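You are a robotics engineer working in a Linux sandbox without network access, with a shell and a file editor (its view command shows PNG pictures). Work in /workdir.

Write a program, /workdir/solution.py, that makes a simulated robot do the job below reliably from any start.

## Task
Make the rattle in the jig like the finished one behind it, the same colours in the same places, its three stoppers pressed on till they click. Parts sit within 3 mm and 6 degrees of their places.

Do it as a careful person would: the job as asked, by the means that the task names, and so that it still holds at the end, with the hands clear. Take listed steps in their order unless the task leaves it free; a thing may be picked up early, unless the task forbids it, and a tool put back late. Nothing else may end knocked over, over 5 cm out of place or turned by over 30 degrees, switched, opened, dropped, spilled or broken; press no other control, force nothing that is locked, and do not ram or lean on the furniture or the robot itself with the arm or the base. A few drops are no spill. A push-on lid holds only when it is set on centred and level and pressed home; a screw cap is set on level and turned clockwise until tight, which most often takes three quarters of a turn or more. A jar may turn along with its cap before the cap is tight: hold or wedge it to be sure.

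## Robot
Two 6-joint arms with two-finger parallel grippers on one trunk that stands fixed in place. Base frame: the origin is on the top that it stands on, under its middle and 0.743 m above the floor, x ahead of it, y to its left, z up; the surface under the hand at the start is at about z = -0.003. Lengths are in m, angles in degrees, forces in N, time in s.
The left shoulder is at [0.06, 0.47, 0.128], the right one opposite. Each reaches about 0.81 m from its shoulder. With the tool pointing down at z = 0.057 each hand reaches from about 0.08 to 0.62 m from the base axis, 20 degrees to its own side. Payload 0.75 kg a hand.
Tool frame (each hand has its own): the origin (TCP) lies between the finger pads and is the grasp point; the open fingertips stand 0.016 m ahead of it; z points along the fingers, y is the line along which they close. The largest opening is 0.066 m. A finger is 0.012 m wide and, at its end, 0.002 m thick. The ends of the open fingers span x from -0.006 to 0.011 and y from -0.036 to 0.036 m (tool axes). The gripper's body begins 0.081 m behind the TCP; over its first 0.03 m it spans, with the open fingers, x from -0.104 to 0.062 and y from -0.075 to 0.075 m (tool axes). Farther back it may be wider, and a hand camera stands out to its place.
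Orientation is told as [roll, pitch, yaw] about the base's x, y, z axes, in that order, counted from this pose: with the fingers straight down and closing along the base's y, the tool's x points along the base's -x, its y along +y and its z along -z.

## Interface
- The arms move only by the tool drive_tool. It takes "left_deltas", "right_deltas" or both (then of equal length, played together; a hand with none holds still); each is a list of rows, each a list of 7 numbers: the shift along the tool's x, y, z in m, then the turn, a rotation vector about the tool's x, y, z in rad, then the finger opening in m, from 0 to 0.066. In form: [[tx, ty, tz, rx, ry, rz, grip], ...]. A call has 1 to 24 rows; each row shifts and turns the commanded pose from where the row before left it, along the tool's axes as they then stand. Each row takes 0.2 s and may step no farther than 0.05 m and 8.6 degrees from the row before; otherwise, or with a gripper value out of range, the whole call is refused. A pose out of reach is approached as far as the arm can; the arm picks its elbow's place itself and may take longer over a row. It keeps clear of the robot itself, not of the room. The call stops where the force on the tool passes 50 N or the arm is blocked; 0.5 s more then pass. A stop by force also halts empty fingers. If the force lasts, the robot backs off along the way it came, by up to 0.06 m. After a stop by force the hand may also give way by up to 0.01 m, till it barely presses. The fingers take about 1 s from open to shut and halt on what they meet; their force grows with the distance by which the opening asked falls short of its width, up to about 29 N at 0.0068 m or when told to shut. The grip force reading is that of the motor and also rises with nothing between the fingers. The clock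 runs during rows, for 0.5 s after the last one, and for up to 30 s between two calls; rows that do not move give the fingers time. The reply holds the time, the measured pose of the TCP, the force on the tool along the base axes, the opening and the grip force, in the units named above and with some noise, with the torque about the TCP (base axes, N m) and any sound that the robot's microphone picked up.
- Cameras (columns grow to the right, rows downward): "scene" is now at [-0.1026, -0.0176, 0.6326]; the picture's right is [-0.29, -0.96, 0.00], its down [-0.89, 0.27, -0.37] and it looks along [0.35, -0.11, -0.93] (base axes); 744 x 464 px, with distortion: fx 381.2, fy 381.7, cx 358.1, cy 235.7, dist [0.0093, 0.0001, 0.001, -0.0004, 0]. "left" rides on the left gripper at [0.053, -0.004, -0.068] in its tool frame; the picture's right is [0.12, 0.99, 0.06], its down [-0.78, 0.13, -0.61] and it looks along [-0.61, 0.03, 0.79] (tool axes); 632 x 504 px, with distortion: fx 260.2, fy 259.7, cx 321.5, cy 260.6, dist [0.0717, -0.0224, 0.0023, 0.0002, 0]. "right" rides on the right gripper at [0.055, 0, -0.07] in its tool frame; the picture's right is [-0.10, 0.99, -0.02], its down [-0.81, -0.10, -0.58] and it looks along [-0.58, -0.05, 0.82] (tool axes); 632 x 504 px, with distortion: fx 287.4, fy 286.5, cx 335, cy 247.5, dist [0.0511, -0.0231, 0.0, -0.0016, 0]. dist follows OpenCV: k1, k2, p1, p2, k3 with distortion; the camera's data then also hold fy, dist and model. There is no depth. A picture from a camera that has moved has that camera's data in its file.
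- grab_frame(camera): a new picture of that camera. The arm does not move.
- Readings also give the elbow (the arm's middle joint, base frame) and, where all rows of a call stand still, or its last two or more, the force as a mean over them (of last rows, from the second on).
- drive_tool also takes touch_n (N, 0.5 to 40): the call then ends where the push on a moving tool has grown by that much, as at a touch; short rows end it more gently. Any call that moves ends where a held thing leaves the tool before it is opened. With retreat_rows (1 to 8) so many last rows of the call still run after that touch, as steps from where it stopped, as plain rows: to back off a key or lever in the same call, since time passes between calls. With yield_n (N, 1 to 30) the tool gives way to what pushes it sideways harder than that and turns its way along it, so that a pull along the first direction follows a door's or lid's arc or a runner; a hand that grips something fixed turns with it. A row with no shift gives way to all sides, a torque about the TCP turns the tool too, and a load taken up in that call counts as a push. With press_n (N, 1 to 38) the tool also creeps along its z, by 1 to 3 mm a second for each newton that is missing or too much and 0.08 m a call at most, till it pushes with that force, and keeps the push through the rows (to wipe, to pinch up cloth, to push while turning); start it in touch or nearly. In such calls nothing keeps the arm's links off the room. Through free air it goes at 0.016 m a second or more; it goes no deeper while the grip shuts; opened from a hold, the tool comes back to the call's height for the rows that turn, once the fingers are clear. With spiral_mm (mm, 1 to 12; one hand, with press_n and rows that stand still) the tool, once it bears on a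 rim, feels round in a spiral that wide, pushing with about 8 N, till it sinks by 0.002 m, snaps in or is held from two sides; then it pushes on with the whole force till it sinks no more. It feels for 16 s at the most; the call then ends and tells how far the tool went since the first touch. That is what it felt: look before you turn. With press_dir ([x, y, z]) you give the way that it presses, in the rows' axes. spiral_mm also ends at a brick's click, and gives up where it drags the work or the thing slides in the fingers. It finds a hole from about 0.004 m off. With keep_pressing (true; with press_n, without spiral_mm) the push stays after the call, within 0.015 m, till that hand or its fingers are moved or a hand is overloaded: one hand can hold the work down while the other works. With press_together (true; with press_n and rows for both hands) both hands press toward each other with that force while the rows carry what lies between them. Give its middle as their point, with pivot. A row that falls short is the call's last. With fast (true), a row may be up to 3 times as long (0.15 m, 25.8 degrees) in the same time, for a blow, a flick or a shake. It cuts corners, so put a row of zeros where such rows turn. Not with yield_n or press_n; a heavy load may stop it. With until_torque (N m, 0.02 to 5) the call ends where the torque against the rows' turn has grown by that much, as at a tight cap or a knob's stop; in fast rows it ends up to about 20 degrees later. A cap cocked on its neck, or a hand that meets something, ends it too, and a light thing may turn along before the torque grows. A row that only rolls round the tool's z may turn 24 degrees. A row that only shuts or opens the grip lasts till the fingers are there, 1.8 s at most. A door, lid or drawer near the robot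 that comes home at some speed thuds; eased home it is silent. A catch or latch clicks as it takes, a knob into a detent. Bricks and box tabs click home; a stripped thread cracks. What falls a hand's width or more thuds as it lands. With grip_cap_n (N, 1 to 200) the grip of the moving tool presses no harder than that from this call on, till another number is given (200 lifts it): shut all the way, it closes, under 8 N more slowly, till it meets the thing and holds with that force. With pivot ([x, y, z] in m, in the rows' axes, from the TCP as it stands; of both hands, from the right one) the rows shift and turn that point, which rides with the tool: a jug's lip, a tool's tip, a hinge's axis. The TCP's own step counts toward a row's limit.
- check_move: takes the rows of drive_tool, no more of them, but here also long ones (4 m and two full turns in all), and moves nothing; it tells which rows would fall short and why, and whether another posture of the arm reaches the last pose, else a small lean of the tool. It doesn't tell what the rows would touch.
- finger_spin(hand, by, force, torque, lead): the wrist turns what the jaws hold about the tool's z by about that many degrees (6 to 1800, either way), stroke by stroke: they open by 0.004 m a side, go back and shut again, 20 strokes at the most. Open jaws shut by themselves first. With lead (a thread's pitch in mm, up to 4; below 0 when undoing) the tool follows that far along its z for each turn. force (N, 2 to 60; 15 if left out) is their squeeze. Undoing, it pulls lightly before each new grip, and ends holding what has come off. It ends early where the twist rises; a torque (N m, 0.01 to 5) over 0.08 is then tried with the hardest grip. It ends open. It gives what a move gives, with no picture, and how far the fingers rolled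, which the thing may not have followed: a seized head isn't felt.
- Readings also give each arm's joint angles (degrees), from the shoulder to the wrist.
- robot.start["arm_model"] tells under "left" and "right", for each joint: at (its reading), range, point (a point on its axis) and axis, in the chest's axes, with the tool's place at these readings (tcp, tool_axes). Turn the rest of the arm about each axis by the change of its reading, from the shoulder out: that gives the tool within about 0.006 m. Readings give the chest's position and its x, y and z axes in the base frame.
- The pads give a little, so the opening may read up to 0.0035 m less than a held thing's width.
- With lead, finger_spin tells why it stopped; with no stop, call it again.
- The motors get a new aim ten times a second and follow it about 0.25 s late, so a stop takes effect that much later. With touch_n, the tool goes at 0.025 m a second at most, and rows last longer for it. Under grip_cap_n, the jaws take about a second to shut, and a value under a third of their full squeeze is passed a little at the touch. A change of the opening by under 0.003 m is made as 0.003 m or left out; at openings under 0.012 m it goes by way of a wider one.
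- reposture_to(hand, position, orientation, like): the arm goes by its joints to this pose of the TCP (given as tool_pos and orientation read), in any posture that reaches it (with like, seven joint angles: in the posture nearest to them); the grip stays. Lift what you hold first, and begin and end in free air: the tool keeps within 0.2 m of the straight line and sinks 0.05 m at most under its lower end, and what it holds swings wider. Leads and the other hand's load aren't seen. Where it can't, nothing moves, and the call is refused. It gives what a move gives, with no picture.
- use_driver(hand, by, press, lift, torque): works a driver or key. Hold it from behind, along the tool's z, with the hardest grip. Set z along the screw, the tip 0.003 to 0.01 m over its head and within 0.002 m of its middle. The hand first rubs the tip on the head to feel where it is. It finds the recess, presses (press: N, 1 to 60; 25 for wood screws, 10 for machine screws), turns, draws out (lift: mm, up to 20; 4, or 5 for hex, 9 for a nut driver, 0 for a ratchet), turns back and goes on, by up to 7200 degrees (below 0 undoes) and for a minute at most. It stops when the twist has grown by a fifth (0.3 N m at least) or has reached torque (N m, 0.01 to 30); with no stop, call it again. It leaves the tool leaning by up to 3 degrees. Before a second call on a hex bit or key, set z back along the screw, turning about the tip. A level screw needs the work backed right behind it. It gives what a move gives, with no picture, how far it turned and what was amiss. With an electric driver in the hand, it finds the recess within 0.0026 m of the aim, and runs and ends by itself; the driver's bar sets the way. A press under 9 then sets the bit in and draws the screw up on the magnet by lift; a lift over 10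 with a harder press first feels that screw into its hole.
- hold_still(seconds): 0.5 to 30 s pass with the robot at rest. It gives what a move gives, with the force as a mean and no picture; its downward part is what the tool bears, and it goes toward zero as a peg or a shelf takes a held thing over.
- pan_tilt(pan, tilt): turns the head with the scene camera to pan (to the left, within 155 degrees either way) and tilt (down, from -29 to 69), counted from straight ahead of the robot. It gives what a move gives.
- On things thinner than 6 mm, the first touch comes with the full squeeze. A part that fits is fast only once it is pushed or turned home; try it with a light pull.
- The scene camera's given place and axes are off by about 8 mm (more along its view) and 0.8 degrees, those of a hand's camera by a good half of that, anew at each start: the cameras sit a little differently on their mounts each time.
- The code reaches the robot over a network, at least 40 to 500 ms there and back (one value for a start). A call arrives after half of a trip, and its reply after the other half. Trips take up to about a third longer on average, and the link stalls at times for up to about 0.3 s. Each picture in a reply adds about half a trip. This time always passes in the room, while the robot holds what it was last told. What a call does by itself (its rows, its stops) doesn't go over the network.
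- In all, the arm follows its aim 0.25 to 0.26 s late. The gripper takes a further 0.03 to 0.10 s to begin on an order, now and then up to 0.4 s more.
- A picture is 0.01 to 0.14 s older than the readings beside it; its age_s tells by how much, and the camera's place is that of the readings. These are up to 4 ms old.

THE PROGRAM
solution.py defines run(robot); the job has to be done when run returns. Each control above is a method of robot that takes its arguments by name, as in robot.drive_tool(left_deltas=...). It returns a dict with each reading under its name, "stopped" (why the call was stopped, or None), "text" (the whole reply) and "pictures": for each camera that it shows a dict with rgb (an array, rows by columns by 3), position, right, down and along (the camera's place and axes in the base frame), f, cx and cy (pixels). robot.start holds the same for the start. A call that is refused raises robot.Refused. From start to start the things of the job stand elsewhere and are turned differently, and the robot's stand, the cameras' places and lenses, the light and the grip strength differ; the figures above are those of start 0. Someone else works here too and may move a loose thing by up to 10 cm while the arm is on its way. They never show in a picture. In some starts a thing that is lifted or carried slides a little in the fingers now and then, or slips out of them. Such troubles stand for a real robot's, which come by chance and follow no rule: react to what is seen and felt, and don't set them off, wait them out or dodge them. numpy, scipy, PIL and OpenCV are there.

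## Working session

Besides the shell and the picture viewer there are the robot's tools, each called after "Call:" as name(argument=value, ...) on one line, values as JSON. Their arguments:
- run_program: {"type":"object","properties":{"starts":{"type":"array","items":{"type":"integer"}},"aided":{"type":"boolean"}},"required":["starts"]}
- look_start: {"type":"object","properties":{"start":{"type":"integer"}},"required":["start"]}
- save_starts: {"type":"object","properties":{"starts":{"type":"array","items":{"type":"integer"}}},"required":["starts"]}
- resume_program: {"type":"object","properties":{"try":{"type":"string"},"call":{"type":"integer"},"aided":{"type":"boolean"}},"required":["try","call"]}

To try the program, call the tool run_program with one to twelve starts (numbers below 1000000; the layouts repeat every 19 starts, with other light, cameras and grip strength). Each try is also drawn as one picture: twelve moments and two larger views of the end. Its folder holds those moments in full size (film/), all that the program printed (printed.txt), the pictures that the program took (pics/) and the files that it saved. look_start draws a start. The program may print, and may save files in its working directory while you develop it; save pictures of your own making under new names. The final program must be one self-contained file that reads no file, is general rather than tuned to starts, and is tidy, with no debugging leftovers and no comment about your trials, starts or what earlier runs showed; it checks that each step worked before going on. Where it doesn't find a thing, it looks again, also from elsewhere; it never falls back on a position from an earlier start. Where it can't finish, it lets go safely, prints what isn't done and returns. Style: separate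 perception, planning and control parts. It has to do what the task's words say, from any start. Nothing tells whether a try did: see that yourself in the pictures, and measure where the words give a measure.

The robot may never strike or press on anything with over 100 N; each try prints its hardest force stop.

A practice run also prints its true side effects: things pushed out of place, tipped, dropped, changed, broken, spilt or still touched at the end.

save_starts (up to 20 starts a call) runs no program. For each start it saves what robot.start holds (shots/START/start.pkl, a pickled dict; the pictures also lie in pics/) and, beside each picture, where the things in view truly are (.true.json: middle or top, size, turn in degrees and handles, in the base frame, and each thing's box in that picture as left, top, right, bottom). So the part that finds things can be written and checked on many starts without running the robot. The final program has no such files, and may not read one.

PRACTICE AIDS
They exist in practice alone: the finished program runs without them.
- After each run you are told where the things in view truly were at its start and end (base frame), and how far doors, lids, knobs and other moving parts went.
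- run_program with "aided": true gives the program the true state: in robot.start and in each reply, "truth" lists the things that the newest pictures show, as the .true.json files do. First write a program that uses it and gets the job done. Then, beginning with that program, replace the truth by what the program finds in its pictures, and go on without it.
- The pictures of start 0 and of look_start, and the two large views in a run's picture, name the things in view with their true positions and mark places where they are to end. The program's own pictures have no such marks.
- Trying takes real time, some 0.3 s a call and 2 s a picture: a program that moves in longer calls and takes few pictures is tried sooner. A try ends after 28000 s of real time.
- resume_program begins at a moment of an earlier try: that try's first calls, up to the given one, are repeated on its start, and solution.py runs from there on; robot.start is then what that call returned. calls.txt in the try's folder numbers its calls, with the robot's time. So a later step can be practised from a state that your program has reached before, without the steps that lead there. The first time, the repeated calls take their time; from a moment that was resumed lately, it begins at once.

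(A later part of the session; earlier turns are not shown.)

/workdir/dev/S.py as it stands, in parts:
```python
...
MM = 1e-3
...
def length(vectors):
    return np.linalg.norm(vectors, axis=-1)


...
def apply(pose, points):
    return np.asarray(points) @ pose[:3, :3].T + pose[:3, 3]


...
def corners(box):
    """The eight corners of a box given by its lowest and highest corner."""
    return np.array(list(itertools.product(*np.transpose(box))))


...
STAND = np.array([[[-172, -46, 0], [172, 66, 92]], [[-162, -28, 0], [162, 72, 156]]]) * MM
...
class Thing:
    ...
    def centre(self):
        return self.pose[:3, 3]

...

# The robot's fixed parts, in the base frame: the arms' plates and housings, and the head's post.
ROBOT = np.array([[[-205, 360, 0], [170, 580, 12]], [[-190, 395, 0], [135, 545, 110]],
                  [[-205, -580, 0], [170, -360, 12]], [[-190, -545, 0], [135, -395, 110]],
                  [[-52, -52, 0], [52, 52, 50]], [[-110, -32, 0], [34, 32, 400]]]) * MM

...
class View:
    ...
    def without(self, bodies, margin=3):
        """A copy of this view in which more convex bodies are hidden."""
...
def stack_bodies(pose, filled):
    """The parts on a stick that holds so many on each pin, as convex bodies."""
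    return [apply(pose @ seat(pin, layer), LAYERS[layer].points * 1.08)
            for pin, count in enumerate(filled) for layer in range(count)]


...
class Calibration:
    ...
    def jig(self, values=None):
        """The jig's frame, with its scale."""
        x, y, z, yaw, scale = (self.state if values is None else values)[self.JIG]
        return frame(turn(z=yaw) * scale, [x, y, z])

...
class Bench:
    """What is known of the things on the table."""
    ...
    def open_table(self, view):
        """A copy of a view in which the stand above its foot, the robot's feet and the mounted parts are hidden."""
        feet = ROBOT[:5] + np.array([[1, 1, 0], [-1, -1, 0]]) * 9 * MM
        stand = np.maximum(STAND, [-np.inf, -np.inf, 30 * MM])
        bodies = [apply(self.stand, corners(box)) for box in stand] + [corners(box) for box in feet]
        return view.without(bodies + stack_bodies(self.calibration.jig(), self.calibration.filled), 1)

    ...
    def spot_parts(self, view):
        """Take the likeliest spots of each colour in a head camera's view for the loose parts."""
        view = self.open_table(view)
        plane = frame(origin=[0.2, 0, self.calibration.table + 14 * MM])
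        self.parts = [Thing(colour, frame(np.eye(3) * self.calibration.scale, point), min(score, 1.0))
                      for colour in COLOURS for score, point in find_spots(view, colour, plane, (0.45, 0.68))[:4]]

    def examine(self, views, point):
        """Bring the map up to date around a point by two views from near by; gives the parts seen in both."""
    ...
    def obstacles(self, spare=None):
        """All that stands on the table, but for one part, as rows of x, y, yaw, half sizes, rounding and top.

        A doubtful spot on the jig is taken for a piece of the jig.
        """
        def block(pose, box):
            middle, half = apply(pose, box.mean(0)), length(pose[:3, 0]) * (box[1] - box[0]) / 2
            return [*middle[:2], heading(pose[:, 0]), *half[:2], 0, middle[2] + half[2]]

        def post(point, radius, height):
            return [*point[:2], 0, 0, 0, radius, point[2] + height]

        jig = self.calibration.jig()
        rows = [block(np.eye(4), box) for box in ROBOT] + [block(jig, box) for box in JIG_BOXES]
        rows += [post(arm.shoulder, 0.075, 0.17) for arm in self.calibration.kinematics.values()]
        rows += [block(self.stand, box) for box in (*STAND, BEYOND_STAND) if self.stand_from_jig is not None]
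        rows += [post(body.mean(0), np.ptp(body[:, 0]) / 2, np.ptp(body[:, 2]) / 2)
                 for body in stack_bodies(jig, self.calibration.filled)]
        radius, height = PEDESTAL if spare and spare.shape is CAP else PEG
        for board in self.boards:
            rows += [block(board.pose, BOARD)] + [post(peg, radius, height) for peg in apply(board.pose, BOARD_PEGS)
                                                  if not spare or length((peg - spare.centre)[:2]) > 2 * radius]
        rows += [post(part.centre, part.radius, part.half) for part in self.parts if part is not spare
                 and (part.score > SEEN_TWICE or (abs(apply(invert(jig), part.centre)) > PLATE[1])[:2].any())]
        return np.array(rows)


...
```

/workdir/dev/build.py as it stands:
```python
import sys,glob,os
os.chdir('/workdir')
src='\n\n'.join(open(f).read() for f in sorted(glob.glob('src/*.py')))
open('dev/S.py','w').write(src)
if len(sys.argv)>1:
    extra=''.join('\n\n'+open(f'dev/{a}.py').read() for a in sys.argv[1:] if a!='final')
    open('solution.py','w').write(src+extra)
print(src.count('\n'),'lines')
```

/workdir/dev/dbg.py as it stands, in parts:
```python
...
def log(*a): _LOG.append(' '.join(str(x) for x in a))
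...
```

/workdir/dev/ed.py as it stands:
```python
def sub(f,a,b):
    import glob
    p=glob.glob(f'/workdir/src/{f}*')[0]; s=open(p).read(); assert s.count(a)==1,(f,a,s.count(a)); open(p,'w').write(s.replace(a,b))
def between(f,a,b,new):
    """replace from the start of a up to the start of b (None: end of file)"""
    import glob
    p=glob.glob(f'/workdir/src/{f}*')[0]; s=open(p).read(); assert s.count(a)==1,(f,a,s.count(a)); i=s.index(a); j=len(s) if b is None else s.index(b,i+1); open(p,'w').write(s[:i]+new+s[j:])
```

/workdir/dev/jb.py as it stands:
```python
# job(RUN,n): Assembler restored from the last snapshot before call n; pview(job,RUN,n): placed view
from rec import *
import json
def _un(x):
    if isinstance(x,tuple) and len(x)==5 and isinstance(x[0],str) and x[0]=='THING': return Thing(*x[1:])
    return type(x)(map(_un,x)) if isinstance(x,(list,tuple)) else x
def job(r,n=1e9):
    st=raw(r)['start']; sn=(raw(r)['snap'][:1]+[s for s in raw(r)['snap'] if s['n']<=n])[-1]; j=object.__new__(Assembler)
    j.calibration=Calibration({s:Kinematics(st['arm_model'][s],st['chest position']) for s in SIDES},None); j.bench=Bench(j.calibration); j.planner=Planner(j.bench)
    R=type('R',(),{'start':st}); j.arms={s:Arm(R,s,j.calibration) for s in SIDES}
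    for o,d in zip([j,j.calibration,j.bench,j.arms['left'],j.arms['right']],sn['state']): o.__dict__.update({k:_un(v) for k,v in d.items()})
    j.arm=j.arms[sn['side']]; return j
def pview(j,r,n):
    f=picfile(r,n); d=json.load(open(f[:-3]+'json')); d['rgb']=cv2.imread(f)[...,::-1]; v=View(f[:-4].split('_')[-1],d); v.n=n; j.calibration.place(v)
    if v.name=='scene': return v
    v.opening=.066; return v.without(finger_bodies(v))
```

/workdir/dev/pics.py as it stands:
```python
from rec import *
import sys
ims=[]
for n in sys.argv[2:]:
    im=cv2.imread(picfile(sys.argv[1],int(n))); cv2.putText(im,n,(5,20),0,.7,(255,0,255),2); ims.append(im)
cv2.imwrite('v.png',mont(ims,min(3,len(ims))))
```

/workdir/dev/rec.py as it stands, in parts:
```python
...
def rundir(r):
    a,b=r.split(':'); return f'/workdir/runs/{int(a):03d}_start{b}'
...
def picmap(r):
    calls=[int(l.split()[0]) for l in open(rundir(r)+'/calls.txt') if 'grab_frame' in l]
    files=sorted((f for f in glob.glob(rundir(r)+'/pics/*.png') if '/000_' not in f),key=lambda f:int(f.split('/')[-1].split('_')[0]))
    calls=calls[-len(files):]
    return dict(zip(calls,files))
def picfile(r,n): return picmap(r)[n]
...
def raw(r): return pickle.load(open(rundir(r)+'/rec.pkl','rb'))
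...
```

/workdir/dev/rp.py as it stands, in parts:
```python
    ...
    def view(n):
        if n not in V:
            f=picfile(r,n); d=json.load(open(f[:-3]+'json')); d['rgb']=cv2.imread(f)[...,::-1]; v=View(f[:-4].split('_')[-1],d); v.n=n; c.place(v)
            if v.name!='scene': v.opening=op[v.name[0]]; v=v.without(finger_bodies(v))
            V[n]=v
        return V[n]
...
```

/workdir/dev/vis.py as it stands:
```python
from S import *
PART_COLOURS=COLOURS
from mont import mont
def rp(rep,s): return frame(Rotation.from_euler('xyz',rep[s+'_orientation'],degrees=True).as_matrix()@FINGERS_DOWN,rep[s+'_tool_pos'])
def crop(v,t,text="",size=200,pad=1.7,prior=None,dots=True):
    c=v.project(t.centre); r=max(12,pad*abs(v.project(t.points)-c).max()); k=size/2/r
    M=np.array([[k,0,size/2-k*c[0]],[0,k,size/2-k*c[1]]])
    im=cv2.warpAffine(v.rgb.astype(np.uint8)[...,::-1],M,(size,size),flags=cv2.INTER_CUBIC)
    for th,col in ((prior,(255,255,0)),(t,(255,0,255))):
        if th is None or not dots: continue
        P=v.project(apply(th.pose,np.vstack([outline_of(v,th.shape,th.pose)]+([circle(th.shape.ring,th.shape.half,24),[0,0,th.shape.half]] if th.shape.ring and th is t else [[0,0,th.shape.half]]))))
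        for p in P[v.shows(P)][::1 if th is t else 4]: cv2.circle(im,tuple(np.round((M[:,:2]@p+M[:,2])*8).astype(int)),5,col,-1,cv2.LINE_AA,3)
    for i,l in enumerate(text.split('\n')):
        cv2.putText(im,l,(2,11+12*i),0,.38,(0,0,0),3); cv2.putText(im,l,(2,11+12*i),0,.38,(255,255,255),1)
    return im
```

Call:
run_program(starts=[93,99,140,141,142,143,144,145])

```text
start 93: the program ran to its end; ended at 2383 s after 1237 calls; force stops 0; side effects: none; picture: runs/049_start93/film.png
truly, at the start (base frame, m): red bottle top middle [0.279, 0.281, 0.021], turned 133.0 degrees; white bead middle [0.47, -0.37, 0.016], turned 32.0 degrees; yellow bottle top middle [0.309, 0.223, 0.021], turned 111.0 degrees; green bottle top middle [0.244, 0.191, 0.021], turned -50.0 degrees; black bead middle [0.206, -0.144, 0.003], turned -58.0 degrees; red bottle top middle [0.339, 0.162, 0.021], turned 101.0 degrees; yellow bottle top middle [0.215, 0.252, 0.021], turned -94.0 degrees; blue bead middle [0.328, -0.26, 0.014], turned 80.0 degrees; green bottle top middle [0.276, 0.132, 0.021], turned -65.0 degrees; stopper middle [0.441, -0.321, 0.016], turned 161.0 degrees; stopper middle [0.404, -0.444, 0.016], turned -118.0 degrees; stopper middle [0.502, -0.431, 0.016], turned -55.0 degrees; bottle top board middle [0.277, 0.207, 0.008], turned -64.0 degrees; finished rattle middle [0.519, -0.072, 0.103], turned -85.0 degrees; rattle stick middle [0.29, -0.091, 0.034], turned -85.0 degrees; bead board middle [0.424, -0.385, 0.004], turned -66.0 degrees
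truly, at the end (base frame, m): red bottle top middle [0.29, -0.069, 0.022], turned -67.0 degrees; white bead middle [0.289, -0.069, 0.034], turned 6.0 degrees; yellow bottle top middle [0.302, -0.209, 0.022], turned -18.0 degrees; green bottle top middle [0.301, -0.207, 0.041], turned 149.0 degrees; black bead middle [0.295, -0.139, 0.034], turned -103.0 degrees; red bottle top middle [0.295, -0.138, 0.041], turned -32.0 degrees; yellow bottle top middle [0.289, -0.069, 0.041], turned 149.0 degrees; blue bead middle [0.301, -0.208, 0.034], turned -47.0 degrees; green bottle top middle [0.296, -0.139, 0.022], turned -176.0 degrees; stopper middle [0.295, -0.139, 0.062], turned -176.0 degrees; stopper middle [0.3, -0.208, 0.062], turned -112.0 degrees; stopper middle [0.289, -0.069, 0.062], turned -52.0 degrees; bead board middle [0.424, -0.385, 0.004], turned -66.0 degrees; bottle top board middle [0.274, 0.208, 0.008], turned -63.0 degrees; rattle stick middle [0.291, -0.091, 0.034], turned -85.0 degrees
calls 1237 cpu 178 filled [4, 4, 4] 69close_on 460go 524pick 567close_on 591pick 617pick 645pick 672pick 703pick 733pick 762pick 788pick

start 99: the program ran to its end; ended at 1147 s after 740 calls; force stops 0; side effects: none; picture: runs/049_start99/film.png
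truly, at the start (base frame, m): red bottle top middle [0.357, 0.354, 0.014], turned 73.0 degrees; white bead middle [0.187, -0.366, -0.002], turned 88.0 degrees; yellow bottle top middle [0.419, 0.297, 0.014], turned 93.0 degrees; green bottle top middle [0.359, 0.296, 0.014], turned -81.0 degrees; black bead middle [0.165, -0.209, -0.002], turned 60.0 degrees; red bottle top middle [0.419, 0.358, 0.014], turned 87.0 degrees; yellow bottle top middle [0.36, 0.237, 0.014], turned 88.0 degrees; blue bead middle [0.37, -0.265, -0.002], turned -117.0 degrees; green bottle top middle [0.421, 0.24, 0.014], turned -87.0 degrees; stopper middle [0.303, -0.202, 0.009], turned 116.0 degrees; stopper middle [0.304, -0.306, 0.009], turned -29.0 degrees; rattle stick middle [0.253, -0.004, 0.025], turned -89.0 degrees; finished rattle middle [0.483, -0.001, 0.099], turned -89.0 degrees; bottle top board middle [0.389, 0.297, 0.003], turned -89.0 degrees; bead board middle [0.278, -0.284, -0.001], turned -87.0 degrees
truly, at the end (base frame, m): red bottle top middle [0.253, 0.016, 0.014], turned -78.0 degrees; yellow bottle top middle [0.253, 0.014, 0.031], turned -159.0 degrees; green bottle top middle [0.254, -0.046, 0.014], turned 126.0 degrees; red bottle top middle [0.255, -0.046, 0.031], turned -163.0 degrees; yellow bottle top middle [0.255, -0.107, 0.014], turned -78.0 degrees; green bottle top middle [0.254, -0.108, 0.031], turned 1.0 degrees; stopper middle [0.254, -0.047, 0.05], turned 72.0 degrees; stopper middle [0.253, 0.015, 0.05], turned -68.0 degrees; stopper middle [0.255, -0.108, 0.05], turned -4.0 degrees; bead board middle [0.278, -0.284, -0.001], turned -87.0 degrees; bottle top board middle [0.388, 0.301, 0.003], turned -88.0 degrees
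calls 740 cpu 80 filled [4, 4, 4] 378sight 445sight 504close_on 538sight 576pick

start 140: the program ran to its end; ended at 1194 s after 575 calls; force stops 0; side effects: none; picture: runs/049_start140/film.png
truly, at the start (base frame, m): red bottle top middle [0.112, 0.239, 0.024], turned -113.0 degrees; white bead middle [0.35, -0.125, 0.006], turned -59.0 degrees; yellow bottle top middle [0.156, 0.364, 0.024], turned -113.0 degrees; green bottle top middle [0.135, 0.301, 0.024], turned 58.0 degrees; black bead middle [0.217, -0.254, 0.006], turned 167.0 degrees; red bottle top middle [0.221, 0.341, 0.024], turned 66.0 degrees; yellow bottle top middle [0.199, 0.276, 0.024], turned 85.0 degrees; blue bead middle [0.393, -0.095, 0.006], turned -44.0 degrees; green bottle top middle [0.178, 0.215, 0.024], turned 71.0 degrees; stopper middle [0.384, -0.193, 0.019], turned -33.0 degrees; stopper middle [0.446, -0.312, 0.019], turned 91.0 degrees; stopper middle [0.363, -0.436, 0.006], turned 112.0 degrees; bead board middle [0.385, -0.287, 0.007], turned -63.0 degrees; bottle top board middle [0.167, 0.289, 0.011], turned -109.0 degrees
truly, at the end (base frame, m): red bottle top middle [0.112, 0.239, 0.024], turned -113.0 degrees; white bead middle [0.275, 0.008, 0.036], turned -57.0 degrees; yellow bottle top middle [0.155, 0.365, 0.024], turned -113.0 degrees; green bottle top middle [0.135, 0.302, 0.024], turned 59.0 degrees; black bead middle [0.282, -0.062, 0.036], turned 114.0 degrees; red bottle top middle [0.275, 0.007, 0.024], turned -67.0 degrees; yellow bottle top middle [0.287, -0.13, 0.024], turned -31.0 degrees; blue bead middle [0.288, -0.132, 0.036], turned -130.0 degrees; green bottle top middle [0.28, -0.062, 0.024], turned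 -31.0 degrees; stopper middle [0.384, -0.193, 0.019], turned -33.0 degrees; stopper middle [0.446, -0.312, 0.019], turned 91.0 degrees; stopper middle [0.363, -0.436, 0.006], turned 112.0 degrees; bottle top board middle [0.166, 0.29, 0.011], turned -109.0 degrees; bead board middle [0.385, -0.287, 0.007], turned -63.0 degrees
Not done: no yellow bottle top was found. The three pins hold [2, 2, 2] of their 4 parts each.
calls 575 cpu 128 filled [2, 2, 2] 574find

start 141: the program ran to its end; ended at 742 s after 540 calls; force stops 0; side effects: none; picture: runs/049_start141/film.png
truly, at the start (base frame, m): red bottle top middle [0.445, 0.307, 0.019], turned -128.0 degrees; white bead middle [0.249, -0.122, 0.003], turned 40.0 degrees; yellow bottle top middle [0.505, 0.281, 0.019], turned 86.0 degrees; green bottle top middle [0.479, 0.225, 0.019], turned 46.0 degrees; black bead middle [0.464, -0.118, 0.003], turned -49.0 degrees; red bottle top middle [0.452, 0.171, 0.019], turned -110.0 degrees; yellow bottle top middle [0.395, 0.199, 0.019], turned -118.0 degrees; blue bead middle [0.441, -0.459, 0.003], turned 73.0 degrees; green bottle top middle [0.42, 0.252, 0.019], turned -105.0 degrees; stopper middle [0.4, -0.233, 0.003], turned 48.0 degrees; stopper middle [0.265, -0.283, 0.014], turned -153.0 degrees; stopper middle [0.278, -0.399, 0.014], turned -145.0 degrees; rattle stick middle [0.336, -0.09, 0.031], turned -90.0 degrees; bottle top board middle [0.45, 0.24, 0.007], turned -115.0 degrees; finished rattle middle [0.567, -0.083, 0.104], turned -90.0 degrees; bead board middle [0.256, -0.361, 0.004], turned -77.0 degrees
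truly, at the end (base frame, m): red bottle top middle [0.336, -0.071, 0.019], turned 73.0 degrees; yellow bottle top middle [0.337, -0.071, 0.037], turned -72.0 degrees; green bottle top middle [0.337, -0.197, 0.037], turned -90.0 degrees; black bead middle [0.335, -0.134, 0.03], turned 148.0 degrees; red bottle top middle [0.335, -0.134, 0.037], turned 112.0 degrees; yellow bottle top middle [0.336, -0.198, 0.019], turned 105.0 degrees; blue bead middle [0.336, -0.197, 0.03], turned 78.0 degrees; green bottle top middle [0.335, -0.134, 0.019], turned 107.0 degrees; stopper middle [0.336, -0.071, 0.056], turned 42.0 degrees; stopper middle [0.336, -0.134, 0.056], turned 133.0 degrees; stopper middle [0.336, -0.197, 0.056], turned -154.0 degrees; bead board middle [0.256, -0.361, 0.004], turned -77.0 degrees; bottle top board middle [0.448, 0.24, 0.007], turned -115.0 degrees; rattle stick middle [0.336, -0.091, 0.031], turned -90.0 degrees
calls 540 cpu 58 filled [4, 4, 4]

start 142: the program ran to its end; ended at 957 s after 603 calls; force stops 0; side effects: none; picture: runs/049_start142/film.png
truly, at the start (base frame, m): red bottle top middle [0.234, 0.16, 0.02], turned -141.0 degrees; white bead middle [0.372, -0.332, 0.016], turned -170.0 degrees; yellow bottle top middle [0.337, 0.241, 0.02], turned -129.0 degrees; green bottle top middle [0.282, 0.266, 0.02], turned 59.0 degrees; black bead middle [0.425, -0.199, 0.005], turned -72.0 degrees; red bottle top middle [0.259, 0.212, 0.02], turned 51.0 degrees; yellow bottle top middle [0.314, 0.19, 0.02], turned 58.0 degrees; blue bead middle [0.279, -0.452, 0.005], turned -174.0 degrees; green bottle top middle [0.289, 0.137, 0.02], turned 78.0 degrees; stopper middle [0.347, -0.284, 0.016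], turned -82.0 degrees; stopper middle [0.348, -0.326, 0.016], turned -59.0 degrees; stopper middle [0.373, -0.486, 0.005], turned -6.0 degrees; rattle stick middle [0.309, -0.059, 0.031], turned -89.0 degrees; finished rattle middle [0.538, -0.043, 0.106], turned -89.0 degrees; bottle top board middle [0.286, 0.201, 0.009], turned -113.0 degrees; bead board middle [0.328, -0.348, 0.005], turned -87.0 degrees
truly, at the end (base frame, m): red bottle top middle [0.31, -0.04, 0.021], turned 103.0 degrees; white bead middle [0.31, -0.04, 0.031], turned -179.0 degrees; yellow bottle top middle [0.313, -0.16, 0.021], turned -24.0 degrees; green bottle top middle [0.313, -0.159, 0.037], turned -144.0 degrees; black bead middle [0.311, -0.1, 0.031], turned -166.0 degrees; red bottle top middle [0.311, -0.099, 0.037], turned -71.0 degrees; yellow bottle top middle [0.309, -0.04, 0.037], turned -71.0 degrees; blue bead middle [0.312, -0.16, 0.031], turned 138.0 degrees; green bottle top middle [0.312, -0.099, 0.021], turned -39.0 degrees; stopper middle [0.31, -0.1, 0.056], turned -44.0 degrees; stopper middle [0.309, -0.04, 0.056], turned -124.0 degrees; stopper middle [0.312, -0.16, 0.056], turned 2.0 degrees; bead board middle [0.328, -0.348, 0.005], turned -87.0 degrees; bottle top board middle [0.285, 0.205, 0.009], turned -112.0 degrees
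calls 603 cpu 67 filled [4, 4, 4] 160close_on 172close_on 428close_on

start 143: the program ran to its end; ended at 865 s after 566 calls; force stops 0; side effects: none; picture: runs/049_start143/film.png
truly, at the start (base frame, m): red bottle top middle [0.212, -0.282, 0.023], turned 112.0 degrees; white bead middle [0.318, 0.337, 0.018], turned -141.0 degrees; yellow bottle top middle [0.187, -0.227, 0.023], turned -75.0 degrees; green bottle top middle [0.292, -0.311, 0.023], turned -51.0 degrees; black bead middle [0.241, 0.243, 0.007], turned -146.0 degrees; red bottle top middle [0.269, -0.256, 0.023], turned 108.0 degrees; yellow bottle top middle [0.246, -0.201, 0.023], turned 122.0 degrees; blue bead middle [0.285, 0.159, 0.007], turned -105.0 degrees; green bottle top middle [0.235, -0.336, 0.023], turned 104.0 degrees; stopper middle [0.315, 0.298, 0.018], turned -57.0 degrees; stopper middle [0.345, 0.316, 0.018], turned 77.0 degrees; stopper middle [0.358, 0.449, 0.007], turned -51.0 degrees; rattle stick middle [0.342, 0.027, 0.034], turned 91.0 degrees; finished rattle middle [0.112, 0.024, 0.108], turned 91.0 degrees; bottle top board middle [0.241, -0.269, 0.011], turned 114.0 degrees; bead board middle [0.366, 0.345, 0.008], turned 82.0 degrees
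truly, at the end (base frame, m): red bottle top middle [0.341, 0.008, 0.023], turned -120.0 degrees; white bead middle [0.342, 0.008, 0.034], turned 45.0 degrees; yellow bottle top middle [0.34, 0.132, 0.023], turned 40.0 degrees; green bottle top middle [0.342, 0.07, 0.023], turned 87.0 degrees; red bottle top middle [0.342, 0.069, 0.04], turned -114.0 degrees; yellow bottle top middle [0.343, 0.007, 0.04], turned 72.0 degrees; green bottle top middle [0.341, 0.132, 0.04], turned 73.0 degrees; stopper middle [0.341, 0.07, 0.059], turned 141.0 degrees; stopper middle [0.34, 0.132, 0.059], turned -75.0 degrees; stopper middle [0.342, 0.008, 0.059], turned 45.0 degrees; bead board middle [0.366, 0.345, 0.008], turned 82.0 degrees; bottle top board middle [0.238, -0.27, 0.011], turned 113.0 degrees
calls 566 cpu 66 filled [4, 4, 4] 418close_on

start 144: the program ran to its end; ended at 901 s after 616 calls; force stops 0; side effects: none; picture: runs/049_start144/film.png
truly, at the start (base frame, m): red bottle top middle [0.295, 0.179, 0.024], turned 97.0 degrees; white bead middle [0.298, -0.288, 0.02], turned 87.0 degrees; yellow bottle top middle [0.287, 0.304, 0.024], turned 110.0 degrees; green bottle top middle [0.352, 0.31, 0.024], turned -84.0 degrees; black bead middle [0.365, -0.046, 0.007], turned 116.0 degrees; red bottle top middle [0.364, 0.184, 0.024], turned -77.0 degrees; yellow bottle top middle [0.29, 0.241, 0.024], turned -79.0 degrees; blue bead middle [0.337, -0.058, 0.008], turned -80.0 degrees; green bottle top middle [0.356, 0.248, 0.024], turned -108.0 degrees; stopper middle [0.33, -0.307, 0.02], turned 40.0 degrees; stopper middle [0.38, -0.305, 0.02], turned -153.0 degrees; stopper middle [0.315, -0.487, 0.007], turned 109.0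 degrees; finished rattle middle [0.479, -0.053, 0.108], turned -85.0 degrees; rattle stick middle [0.249, -0.072, 0.037], turned -85.0 degrees; bottle top board middle [0.324, 0.244, 0.012], turned -85.0 degrees; bead board middle [0.346, -0.346, 0.008], turned -46.0 degrees
truly, at the end (base frame, m): red bottle top middle [0.249, -0.051, 0.025], turned -32.0 degrees; yellow bottle top middle [0.249, -0.052, 0.043], turned -30.0 degrees; green bottle top middle [0.26, -0.182, 0.043], turned 124.0 degrees; red bottle top middle [0.255, -0.117, 0.043], turned -153.0 degrees; yellow bottle top middle [0.26, -0.183, 0.025], turned 148.0 degrees; blue bead middle [0.26, -0.183, 0.036], turned -160.0 degrees; green bottle top middle [0.254, -0.116, 0.025], turned 120.0 degrees; stopper middle [0.248, -0.051, 0.063], turned 9.0 degrees; stopper middle [0.254, -0.117, 0.063], turned -175.0 degrees; stopper middle [0.259, -0.183, 0.063], turned 52.0 degrees; bead board middle [0.346, -0.346, 0.008], turned -46.0 degrees; bottle top board middle [0.323, 0.245, 0.012], turned -85.0 degrees; rattle stick middle [0.25, -0.072, 0.037], turned -85.0 degrees
calls 616 cpu 70 filled [4, 4, 4]

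start 145: the program ran to its end; ended at 810 s after 516 calls; force stops 0; side effects: none; picture: runs/049_start145/film.png
truly, at the start (base frame, m): red bottle top middle [0.198, 0.201, 0.015], turned -104.0 degrees; white bead middle [0.454, -0.242, -0.001], turned -123.0 degrees; yellow bottle top middle [0.203, 0.147, 0.015], turned -81.0 degrees; green bottle top middle [0.131, 0.254, 0.015], turned -74.0 degrees; black bead middle [0.437, -0.367, -0.001], turned -168.0 degrees; red bottle top middle [0.136, 0.197, 0.015], turned -88.0 degrees; yellow bottle top middle [0.143, 0.14, 0.015], turned -92.0 degrees; blue bead middle [0.29, -0.275, -0.001], turned 142.0 degrees; green bottle top middle [0.192, 0.261, 0.015], turned -61.0 degrees; stopper middle [0.368, -0.261, -0.001], turned 153.0 degrees; stopper middle [0.336, -0.346, 0.01], turned 116.0 degrees; stopper middle [0.345, -0.425, 0.01], turned 131.0 degrees; rattle stick middle [0.301, -0.081, 0.026], turned -83.0 degrees; finished rattle middle [0.53, -0.054, 0.1], turned -83.0 degrees; bottle top board middle [0.168, 0.2, 0.004], turned -85.0 degrees; bead board middle [0.311, -0.386, 0.0], turned -66.0 degrees
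truly, at the end (base frame, m): red bottle top middle [0.307, -0.124, 0.032], turned 144.0 degrees; white bead middle [0.3, -0.063, 0.026], turned -15.0 degrees; yellow bottle top middle [0.3, -0.063, 0.032], turned -180.0 degrees; green bottle top middle [0.313, -0.184, 0.032], turned -175.0 degrees; black bead middle [0.307, -0.124, 0.026], turned -174.0 degrees; red bottle top middle [0.299, -0.064, 0.015], turned -172.0 degrees; yellow bottle top middle [0.312, -0.183, 0.015], turned 172.0 degrees; blue bead middle [0.314, -0.183, 0.026], turned 96.0 degrees; green bottle top middle [0.307, -0.124, 0.015], turned -170.0 degrees; stopper middle [0.299, -0.064, 0.05], turned 126.0 degrees; stopper middle [0.306, -0.124, 0.05], turned 102.0 degrees; stopper middle [0.313, -0.183, 0.05], turned 131.0 degrees; bead board middle [0.311, -0.386, 0.0], turned -66.0 degrees; bottle top board middle [0.166, 0.203, 0.004], turned -85.0 degrees; rattle stick middle [0.301, -0.082, 0.026], turned -83.0 degrees
calls 516 cpu 63 filled [4, 4, 4]
```

```bash
cd /workdir/dev; awk '/>mount.*yellow 0/{f=1} f' ../runs/049_start140/log.txt | grep -E ">inspect|inspect ->|head_view ->|locate_part.*yellow" | head -30 | cut -c1-170; cat cr.py why.py | head -40
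```

```text
  >inspect  [162.  360.   15.3]
  inspect -> [<green [132.3 302.7  21.3] ax[ 0.5 -0.6 57.3] q2.96>]  1.9s
  >inspect  [272.   84.   15.3]
  inspect -> []  1.7s
   head_view -> view312  0.0s
  >inspect  [274.  86.  12.]
  inspect -> []  1.9s
  >inspect  [166. 366.  12.]
  inspect -> []  1.3s
   head_view -> view323  0.0s
  >inspect  [164.  364.   12.1]
  inspect -> [<green [131.7 302.4  22.2] ax[ 0.1 -0.8 57.3] q2.98> <red [109.2 238.2  21.9] ax[-0.  -0.4 57.3] q2.94>]  2.7s
  >inspect  [266.   84.   12.1]
  inspect -> []  2.0s
   head_view -> view334  0.0s
  >inspect  [278.   86.   12.1]
  inspect -> []  1.8s
   head_view -> view341  0.0s
  >inspect  [152.  356.   12.1]
  inspect -> []  2.5s
  >inspect  [268.   84.   12.1]
  inspect -> []  1.9s
  >inspect  [248.5 247.   12. ] 0.18
  inspect -> [<green [129.1 302.4  20.5] ax[-0.3  0.4 57.3] q2.98>]  2.3s
  >inspect  [235.1 376.3  12. ] 0.18
   locate_part view356 yellow [143.1 362.3  12.1] -> <yellow [149.4 364.1  20.2] ax[-0.2  0.2 57.3] q0.99> 58/59 sw0.29 0.0s
  inspect -> []  2.1s
  >inspect  [149.4 364.1  20.2]
  inspect -> [<green [131.8 302.4  21.3] ax[ 0.3 -0.7 57.3] q2.98> <red [109.4 238.5  21.6] ax[-0.1 -0.4 57.3] q2.96>]  2.4s
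  >inspect  [119.2 233.6  12. ] 0.18
# crops around a base-frame point or pixel: RUN:START:view@x,y,z(mm) or @u,v ; -> v.png
from jb import *
import sys
ims=[]
for a in sys.argv[1:]:
    a,p=a.split('@'); r,n=a.rsplit(':',1); m=picmap(r); n=min(m,key=lambda k:abs(k-int(n)-.1)); p=np.array(eval(p),float)
    im=cv2.imread(m[n])
    if len(p)==3: p=pview(job(r,max(n,60)),r,n).project(p/1e3)
    c=cv2.resize(cv2.getRectSubPix(im,(130,130),tuple(map(float,p))),None,fx=3,fy=3,interpolation=cv2.INTER_CUBIC)
    cv2.putText(c,f'{r} {n}',(5,20),0,.6,(255,0,255),2); ims.append(c)
cv2.imwrite('v.png',mont(ims,min(4,len(ims))))
# why.py RUN:START:view@x,y,z@look ... : what the detector makes of a place
from jb import *
import sys
for a in sys.argv[1:]:
    a,p,look=a.split('@'); r,n=a.rsplit(':',1); n=int(n); p=np.array(eval(p),float)/1e3; j=job(r,max(n,60)); v=j.bench.open_table(pview(j,r,n))
    sp=find_spots(v,look,frame(origin=[*p[:2],j.calibration.table+.014]),(.15,.15))
    k=min(range(len(sp)),key=lambda k:length(sp[k][1]-p)) if sp else None
    t=fit_thing(v,Thing(look,frame(np.eye(3)*j.calibration.scale,p)),np.radians(1.5),.01,.007)
    c=v.sample(inner_pixels(v,t))
    print(a,look,'rank',k,sp and (round(sp[k][0],2),round(length(sp[k][1]-p)*1e3)),'top',[round(float(s[0]),2) for s in sp[:5]],'fit',round(t.score,2),'contrast',outline_contrast(v,t)[0].round(2),'hue',np.median(warmth(c)).round(2),'rec',round(float(recognised(v,t)),2), np.median(c,0).round())
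```

```bash
cd /workdir/dev; python3 -c "
from rec import *
print([n for n in picmap('49:140') if 296<n<362])"; python3 pics.py 49:140 $(python3 -c "
from rec import *
m=[n for n in picmap('49:140') if 299<n<362]
print(m[0],m[1],*[n for n in m if 323<n<330][:2])"); python3 -c "
import cv2; im=cv2.imread('v.png'); cv2.imwrite('v.png',cv2.resize(im,None,fx=.7,fy=.7,interpolation=cv2.INTER_AREA))"
```

```text
[297, 300, 303, 305, 307, 309, 312, 314, 316, 318, 320, 323, 325, 327, 329, 331, 334, 336, 338, 341, 343, 345, 347, 349, 352, 354, 356, 358, 360]
```

View /workdir/dev/v.png

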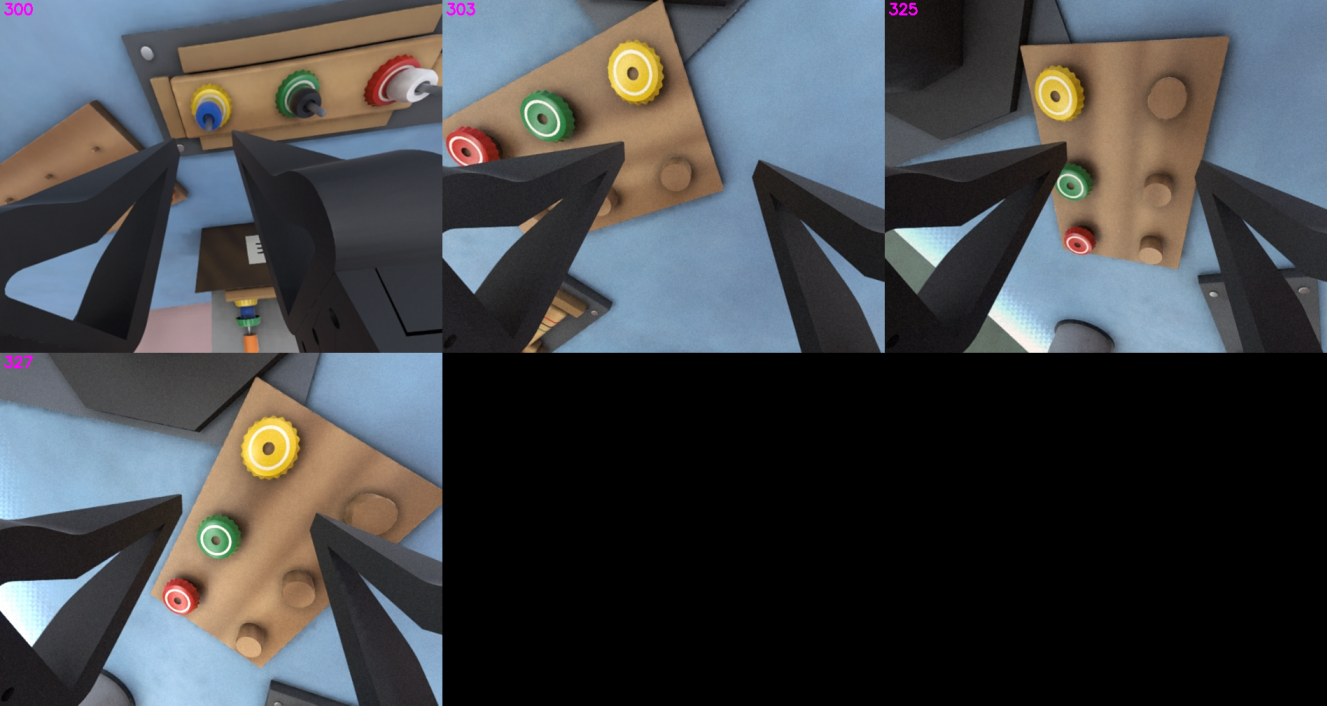

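```bash
cd /workdir/dev; cat > t98.py <<'E'
from jb import *
import re,glob,os
def new(self,view):
    floor=[-np.inf,-np.inf,30*MM]
    bodies=[apply(self.stand,corners(b)) for b in np.maximum(STAND,floor)]+[corners(b) for b in np.maximum(ROBOT[[1,3,4,5]],floor)]
    return view.without(bodies+stack_bodies(self.calibration.jig(),self.calibration.filled),1)
old=Bench.open_table
if __name__=='__main__':
  for d in sorted(glob.glob('/workdir/runs/0[34][23579]_*')):
    if not os.path.exists(d+'/rec.pkl') or d.split('/')[-1][:3] in('033','035','042','045'): continue
    r=f"{int(d.split('/')[-1][:3])}:{d.split('start')[1]}"; L=open(d+'/log.txt').read()
    m=re.search(r'find_boards\s+view(\d+)',L)
    if not m: continue
    n=int(m.group(1)); j=job(r,n+2); v=pview(j,r,n); out=''
    tr={}
    for c in ('black','white','blue'):
        m=re.search(rf'find -> <{c} \[(.*?)\]',L)
        if m: tr[c]=np.array(m.group(1).split(),float)/1e3
    R=[]
    for f in (old,new):
        Bench.open_table=f; j.bench.spot_parts(v)
        R.append([next((k for k,p in enumerate(q for q in j.bench.parts if q.colour==c) if length((p.centre-t)[:2])<.025),9) for c,t in tr.items()])
    if R[0]!=R[1]: print(r,R,[(p.colour,(p.centre[:2]*1e3).round(),round(float(p.score),2)) for p in j.bench.parts if p.colour in [c for c,a,b in zip(tr,*R) if a!=b]][:3])
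    raw.cache_clear()
E
time python3 t98.py | sed 's/array//g' | cut -c1-200
```

```text
47:94 [[0, 0, 0], [0, 1, 0]] [('white', ([  30., -372.]), 0.51), ('white', ([ 288., -218.]), 0.27), ('white', ([122., 660.]), 0.23)]
real	1m33.426s
user	1m28.035s
sys	0m5.606s
```

```bash
cd /workdir/dev; cat > t99.py <<'E'
from t98 import *
import sys
Bench.open_table=new
for r in sys.argv[1:]:
    L=open(rundir(r)+'/log.txt').read().split('\n'); pm=sorted(picmap(r)); last=0
    for i,l in enumerate(L):
        q=re.search(r'#(\d+) t',l)
        if q: last=int(q.group(1))
        m=re.search(r'>inspect\s+\[(.*?)\]',l)
        if not m: continue
        p=np.array(m.group(1).split(),float)/1e3
        if not (p[0]<.27 and abs(p[1])>.25 or length(p[:2])<.17): continue
        ns=[n for n in pm if n>last+1 and 'scene' not in picfile(r,n)][:2]
        if len(ns)<2 or ns[1]>last+7: continue
        j=job(r,max(ns[0],60)); vs=[pview(j,r,n) for n in ns]
        if vs[0].name!=vs[1].name: continue
        j.bench.parts=[]; j.bench.examine(vs,p)
        print(r,ns,' '.join(f'{t.colour}{(t.centre[:2]*1e3).round().astype(int)}{t.score:.1f}' for t in j.bench.parts))
E
time python3 t99.py 49:140 | cut -c1-170
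```

```text
49:140 [45, 47] red[218 341]3.0 yellow[197 275]3.0 red[110 237]2.0
49:140 [165, 167] yellow[197 279]3.0 red[109 239]3.0
49:140 [244, 246] black[ 219 -251]3.0
49:140 [303, 305] yellow[152 367]3.0 green[132 303]3.0
49:140 [318, 320] yellow[152 368]3.0
49:140 [325, 327] yellow[151 367]3.0 green[132 302]3.0 red[109 238]2.9
49:140 [343, 345] yellow[152 367]3.0 red[109 239]2.0 green[132 303]2.0
49:140 [356, 358] yellow[150 364]3.0 green[131 301]2.0 red[107 235]1.9
49:140 [360, 362] yellow[152 367]3.0 green[132 303]3.0 red[109 239]3.0
49:140 [376, 378] yellow[153 368]3.0 green[133 303]3.0 red[111 239]2.0
49:140 [386, 388] orange[269 107]1.9
49:140 [396, 398] 
49:140 [412, 414] yellow[152 367]3.0 green[132 303]3.0
49:140 [416, 418] yellow[152 368]3.0 green[133 304]3.0 red[110 239]2.0
49:140 [434, 436] 
49:140 [451, 453] black[ 78 211]1.8 black[135 197]1.6
49:140 [456, 458] 
49:140 [515, 517] 
49:140 [528, 530] 
49:140 [536, 538] 
49:140 [549, 551] 
49:140 [557, 559] 
49:140 [565, 569] 
real	0m28.080s
user	0m27.500s
sys	0m0.676s
```

```bash
cd /workdir/dev; python3 - <<'E'
from ed import *
sub('20', '''# The robot's fixed parts, in the base frame: the arms' plates and housings, and the head's post.
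ROBOT = np.array([[[-205, 360, 0], [170, 580, 12]], [[-190, 395, 0], [135, 545, 110]],
                  [[-205, -580, 0], [170, -360, 12]], [[-190, -545, 0], [135, -395, 110]],
                  [[-52, -52, 0], [52, 52, 50]], [[-110, -32, 0], [34, 32, 400]]]) * MM''',
'''# The robot's fixed parts, in the base frame: the feet of its arms and head, the arms' plates and the head's post.
FEET = np.array([[[-190, 395, 0], [135, 545, 110]], [[-190, -545, 0], [135, -395, 110]],
                 [[-52, -52, 0], [52, 52, 50]]]) * MM
FITTINGS = np.array([[[-205, 360, 0], [170, 580, 12]], [[-205, -580, 0], [170, -360, 12]],
                     [[-110, -32, 0], [34, 32, 400]]]) * MM''')
sub('36', '''        """A copy of a view in which the stand above its foot, the robot's feet and the mounted parts are hidden."""
        feet = ROBOT[:5] + np.array([[1, 1, 0], [-1, -1, 0]]) * 9 * MM
        stand = np.maximum(STAND, [-np.inf, -np.inf, 30 * MM])
''', '''        """A copy of a view that hides the mounted parts, and the stand and the robot's feet above a part's height."""
        stand, feet = (np.maximum(boxes, [-np.inf, -np.inf, 30 * MM])
                       for boxes in (STAND, FEET + np.array([[1, 1, 0], [-1, -1, 0]]) * 9 * MM))
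''')
sub('36', 'for box in ROBOT]', 'for box in (*FEET, *FITTINGS)]')
E
cd ..; python3 dev/build.py; grep -n ROBOT dev/S.py; grep -B4 '!!' runs/049_start99/log.txt | grep -v miss | cut -c1-190
```

```text
1922 lines
   learn_from_jig  view378 -> [261.9  -6.2  -8.7]y-89t[-0.  -0.1] 113/142 wob[-0.   0.1 -0.   0.3  0.  -0.   0.5  0.6  0.3] tab-8.6 s0.954 0.1s
   fit_thing view378 <yellow [258.6  57.9  15.6] ax[-0.8  1.1 57.3] q0.98> -> <yellow [257.4  61.3  18.3] ax[-0.6 -0.1 57.3] q0.00> 0/1 sw0.00 0.0s
   fit_thing view378 <yellow [258.6  57.9  15.6] ax[-0.8  1.1 57.3] q0.98> -> <yellow [258.6  57.9  15.6] ax[-0.8  1.1 57.3] q0.00> 0/1 sw0.00 0.0s
   fit_thing view378 <sunlit yellow [258.6  57.9  15.6] ax[-0.8  1.1 57.3] q0.98> -> <sunlit yellow [258.6  57.9  15.6] ax[-0.8  1.1 57.3] q0.00> 0/1 sw0.00 0.0s
!! sight Mishap('the part is no longer where it was')
--
   learn_from_jig  view445 -> [261.7  -5.8  -8.4]y-89t[-0. -0.] 130/149 wob[-0.   0.  -0.   0.4 -0.  -0.1  0.4  0.4  0.3] tab-8.3 s0.953 0.1s
   fit_thing view445 <red [258.8  56.5  15.8] ax[-0.8  1.1 57.3] q0.98> -> <red [254.5  54.6  13.9] ax[ 0.2  1.6 57.3] q0.00> 0/1 sw0.00 0.0s
   fit_thing view445 <red [258.8  56.5  15.8] ax[-0.8  1.1 57.3] q0.98> -> <red [258.8  56.5  15.8] ax[-0.8  1.1 57.3] q0.00> 0/1 sw0.00 0.0s
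   fit_thing view445 <sunlit red [258.8  56.5  15.8] ax[-0.8  1.1 57.3] q0.98> -> <sunlit red [258.8  56.5  15.8] ax[-0.8  1.1 57.3] q0.00> 0/1 sw0.00 0.0s
!! sight Mishap('the part is no longer where it was')
--
  sight -> <green [429.9 241.7  16.3] ax[ 0.6  0.6 57.3] q0.99>  0.1s
      straddled green [-0.4 -0.2 -7. ] ax [ -0.6   0.5 -57.3]
  >close_on  <green [429.2 240.7  15.2] ax[ 0.8  0.  57.3] q4.00> [6 12] 0.0027
    #504 t785 l n3 [426.1 245.   18.5] [4.7, -1.4, 10.3] F [-0.1, -0.2, 4.3] w22.4>22.6/5.3 {'grip_cap_n': 6}  
!! close_on Mishap('the fingers have not closed squarely on the part')
--
   learn_from_jig  view538 -> [261.9  -5.5  -8.8]y-89t[ 0.  -0.1] 118/143 wob[ 0.   0.1 -0.1  0.1 -0.2 -0.4 -0.3  0.6  0.3] tab-8.4 s0.953 0.1s
   fit_thing view538 <green [259.4  56.3  15.9] ax[-0.9  1.1 57.3] q1.00> -> <green [258.6  55.3  14.9] ax[-0.7  1.5 57.3] q0.00> 0/1 sw0.00 0.0s
   fit_thing view538 <green [259.4  56.3  15.9] ax[-0.9  1.1 57.3] q1.00> -> <green [259.4  56.3  15.9] ax[-0.9  1.1 57.3] q0.00> 0/1 sw0.00 0.0s
   fit_thing view538 <sunlit green [259.4  56.3  15.9] ax[-0.9  1.1 57.3] q1.00> -> <sunlit green [259.4  56.3  15.9] ax[-0.9  1.1 57.3] q0.00> 0/1 sw0.00 0.0s
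!! sight Mishap('the part is no longer where it was')
--
    #573 t908 r n3 [227.4  56.9  17. ] [-0.5, 4.4, 11.2] F [4.6, 17.1, 28.4] w22.4>28.9/20.2 {'grip_cap_n': 24}  
    #574 t909 r n3 [227.4  57.2  17. ] [-0.5, 4.4, 11.2] F [-2.3, -6.6, 20.2] w22.4>29.2/3.3 {'grip_cap_n': 1}  
    #575 t911 r n4 [227.1  57.7  17.2] [-0.6, 4.5, 11.2] F [-2.3, -5.2, 8.5] w22.4>30.0/4.2   
    #576 t913 r n4 [227.5  61.4  36.7] [-0.6, 4.4, 11.4] F [3.8, 9.8, 1.6] w22.4>23.3/0.0  stopped in row 4 (right hand): the held thing left the tool; the commanded pose is now the measured
!! pick Mishap('stopped in row 4 (right hand): the held thing left the tool; the commanded pose is now the measured one')
```

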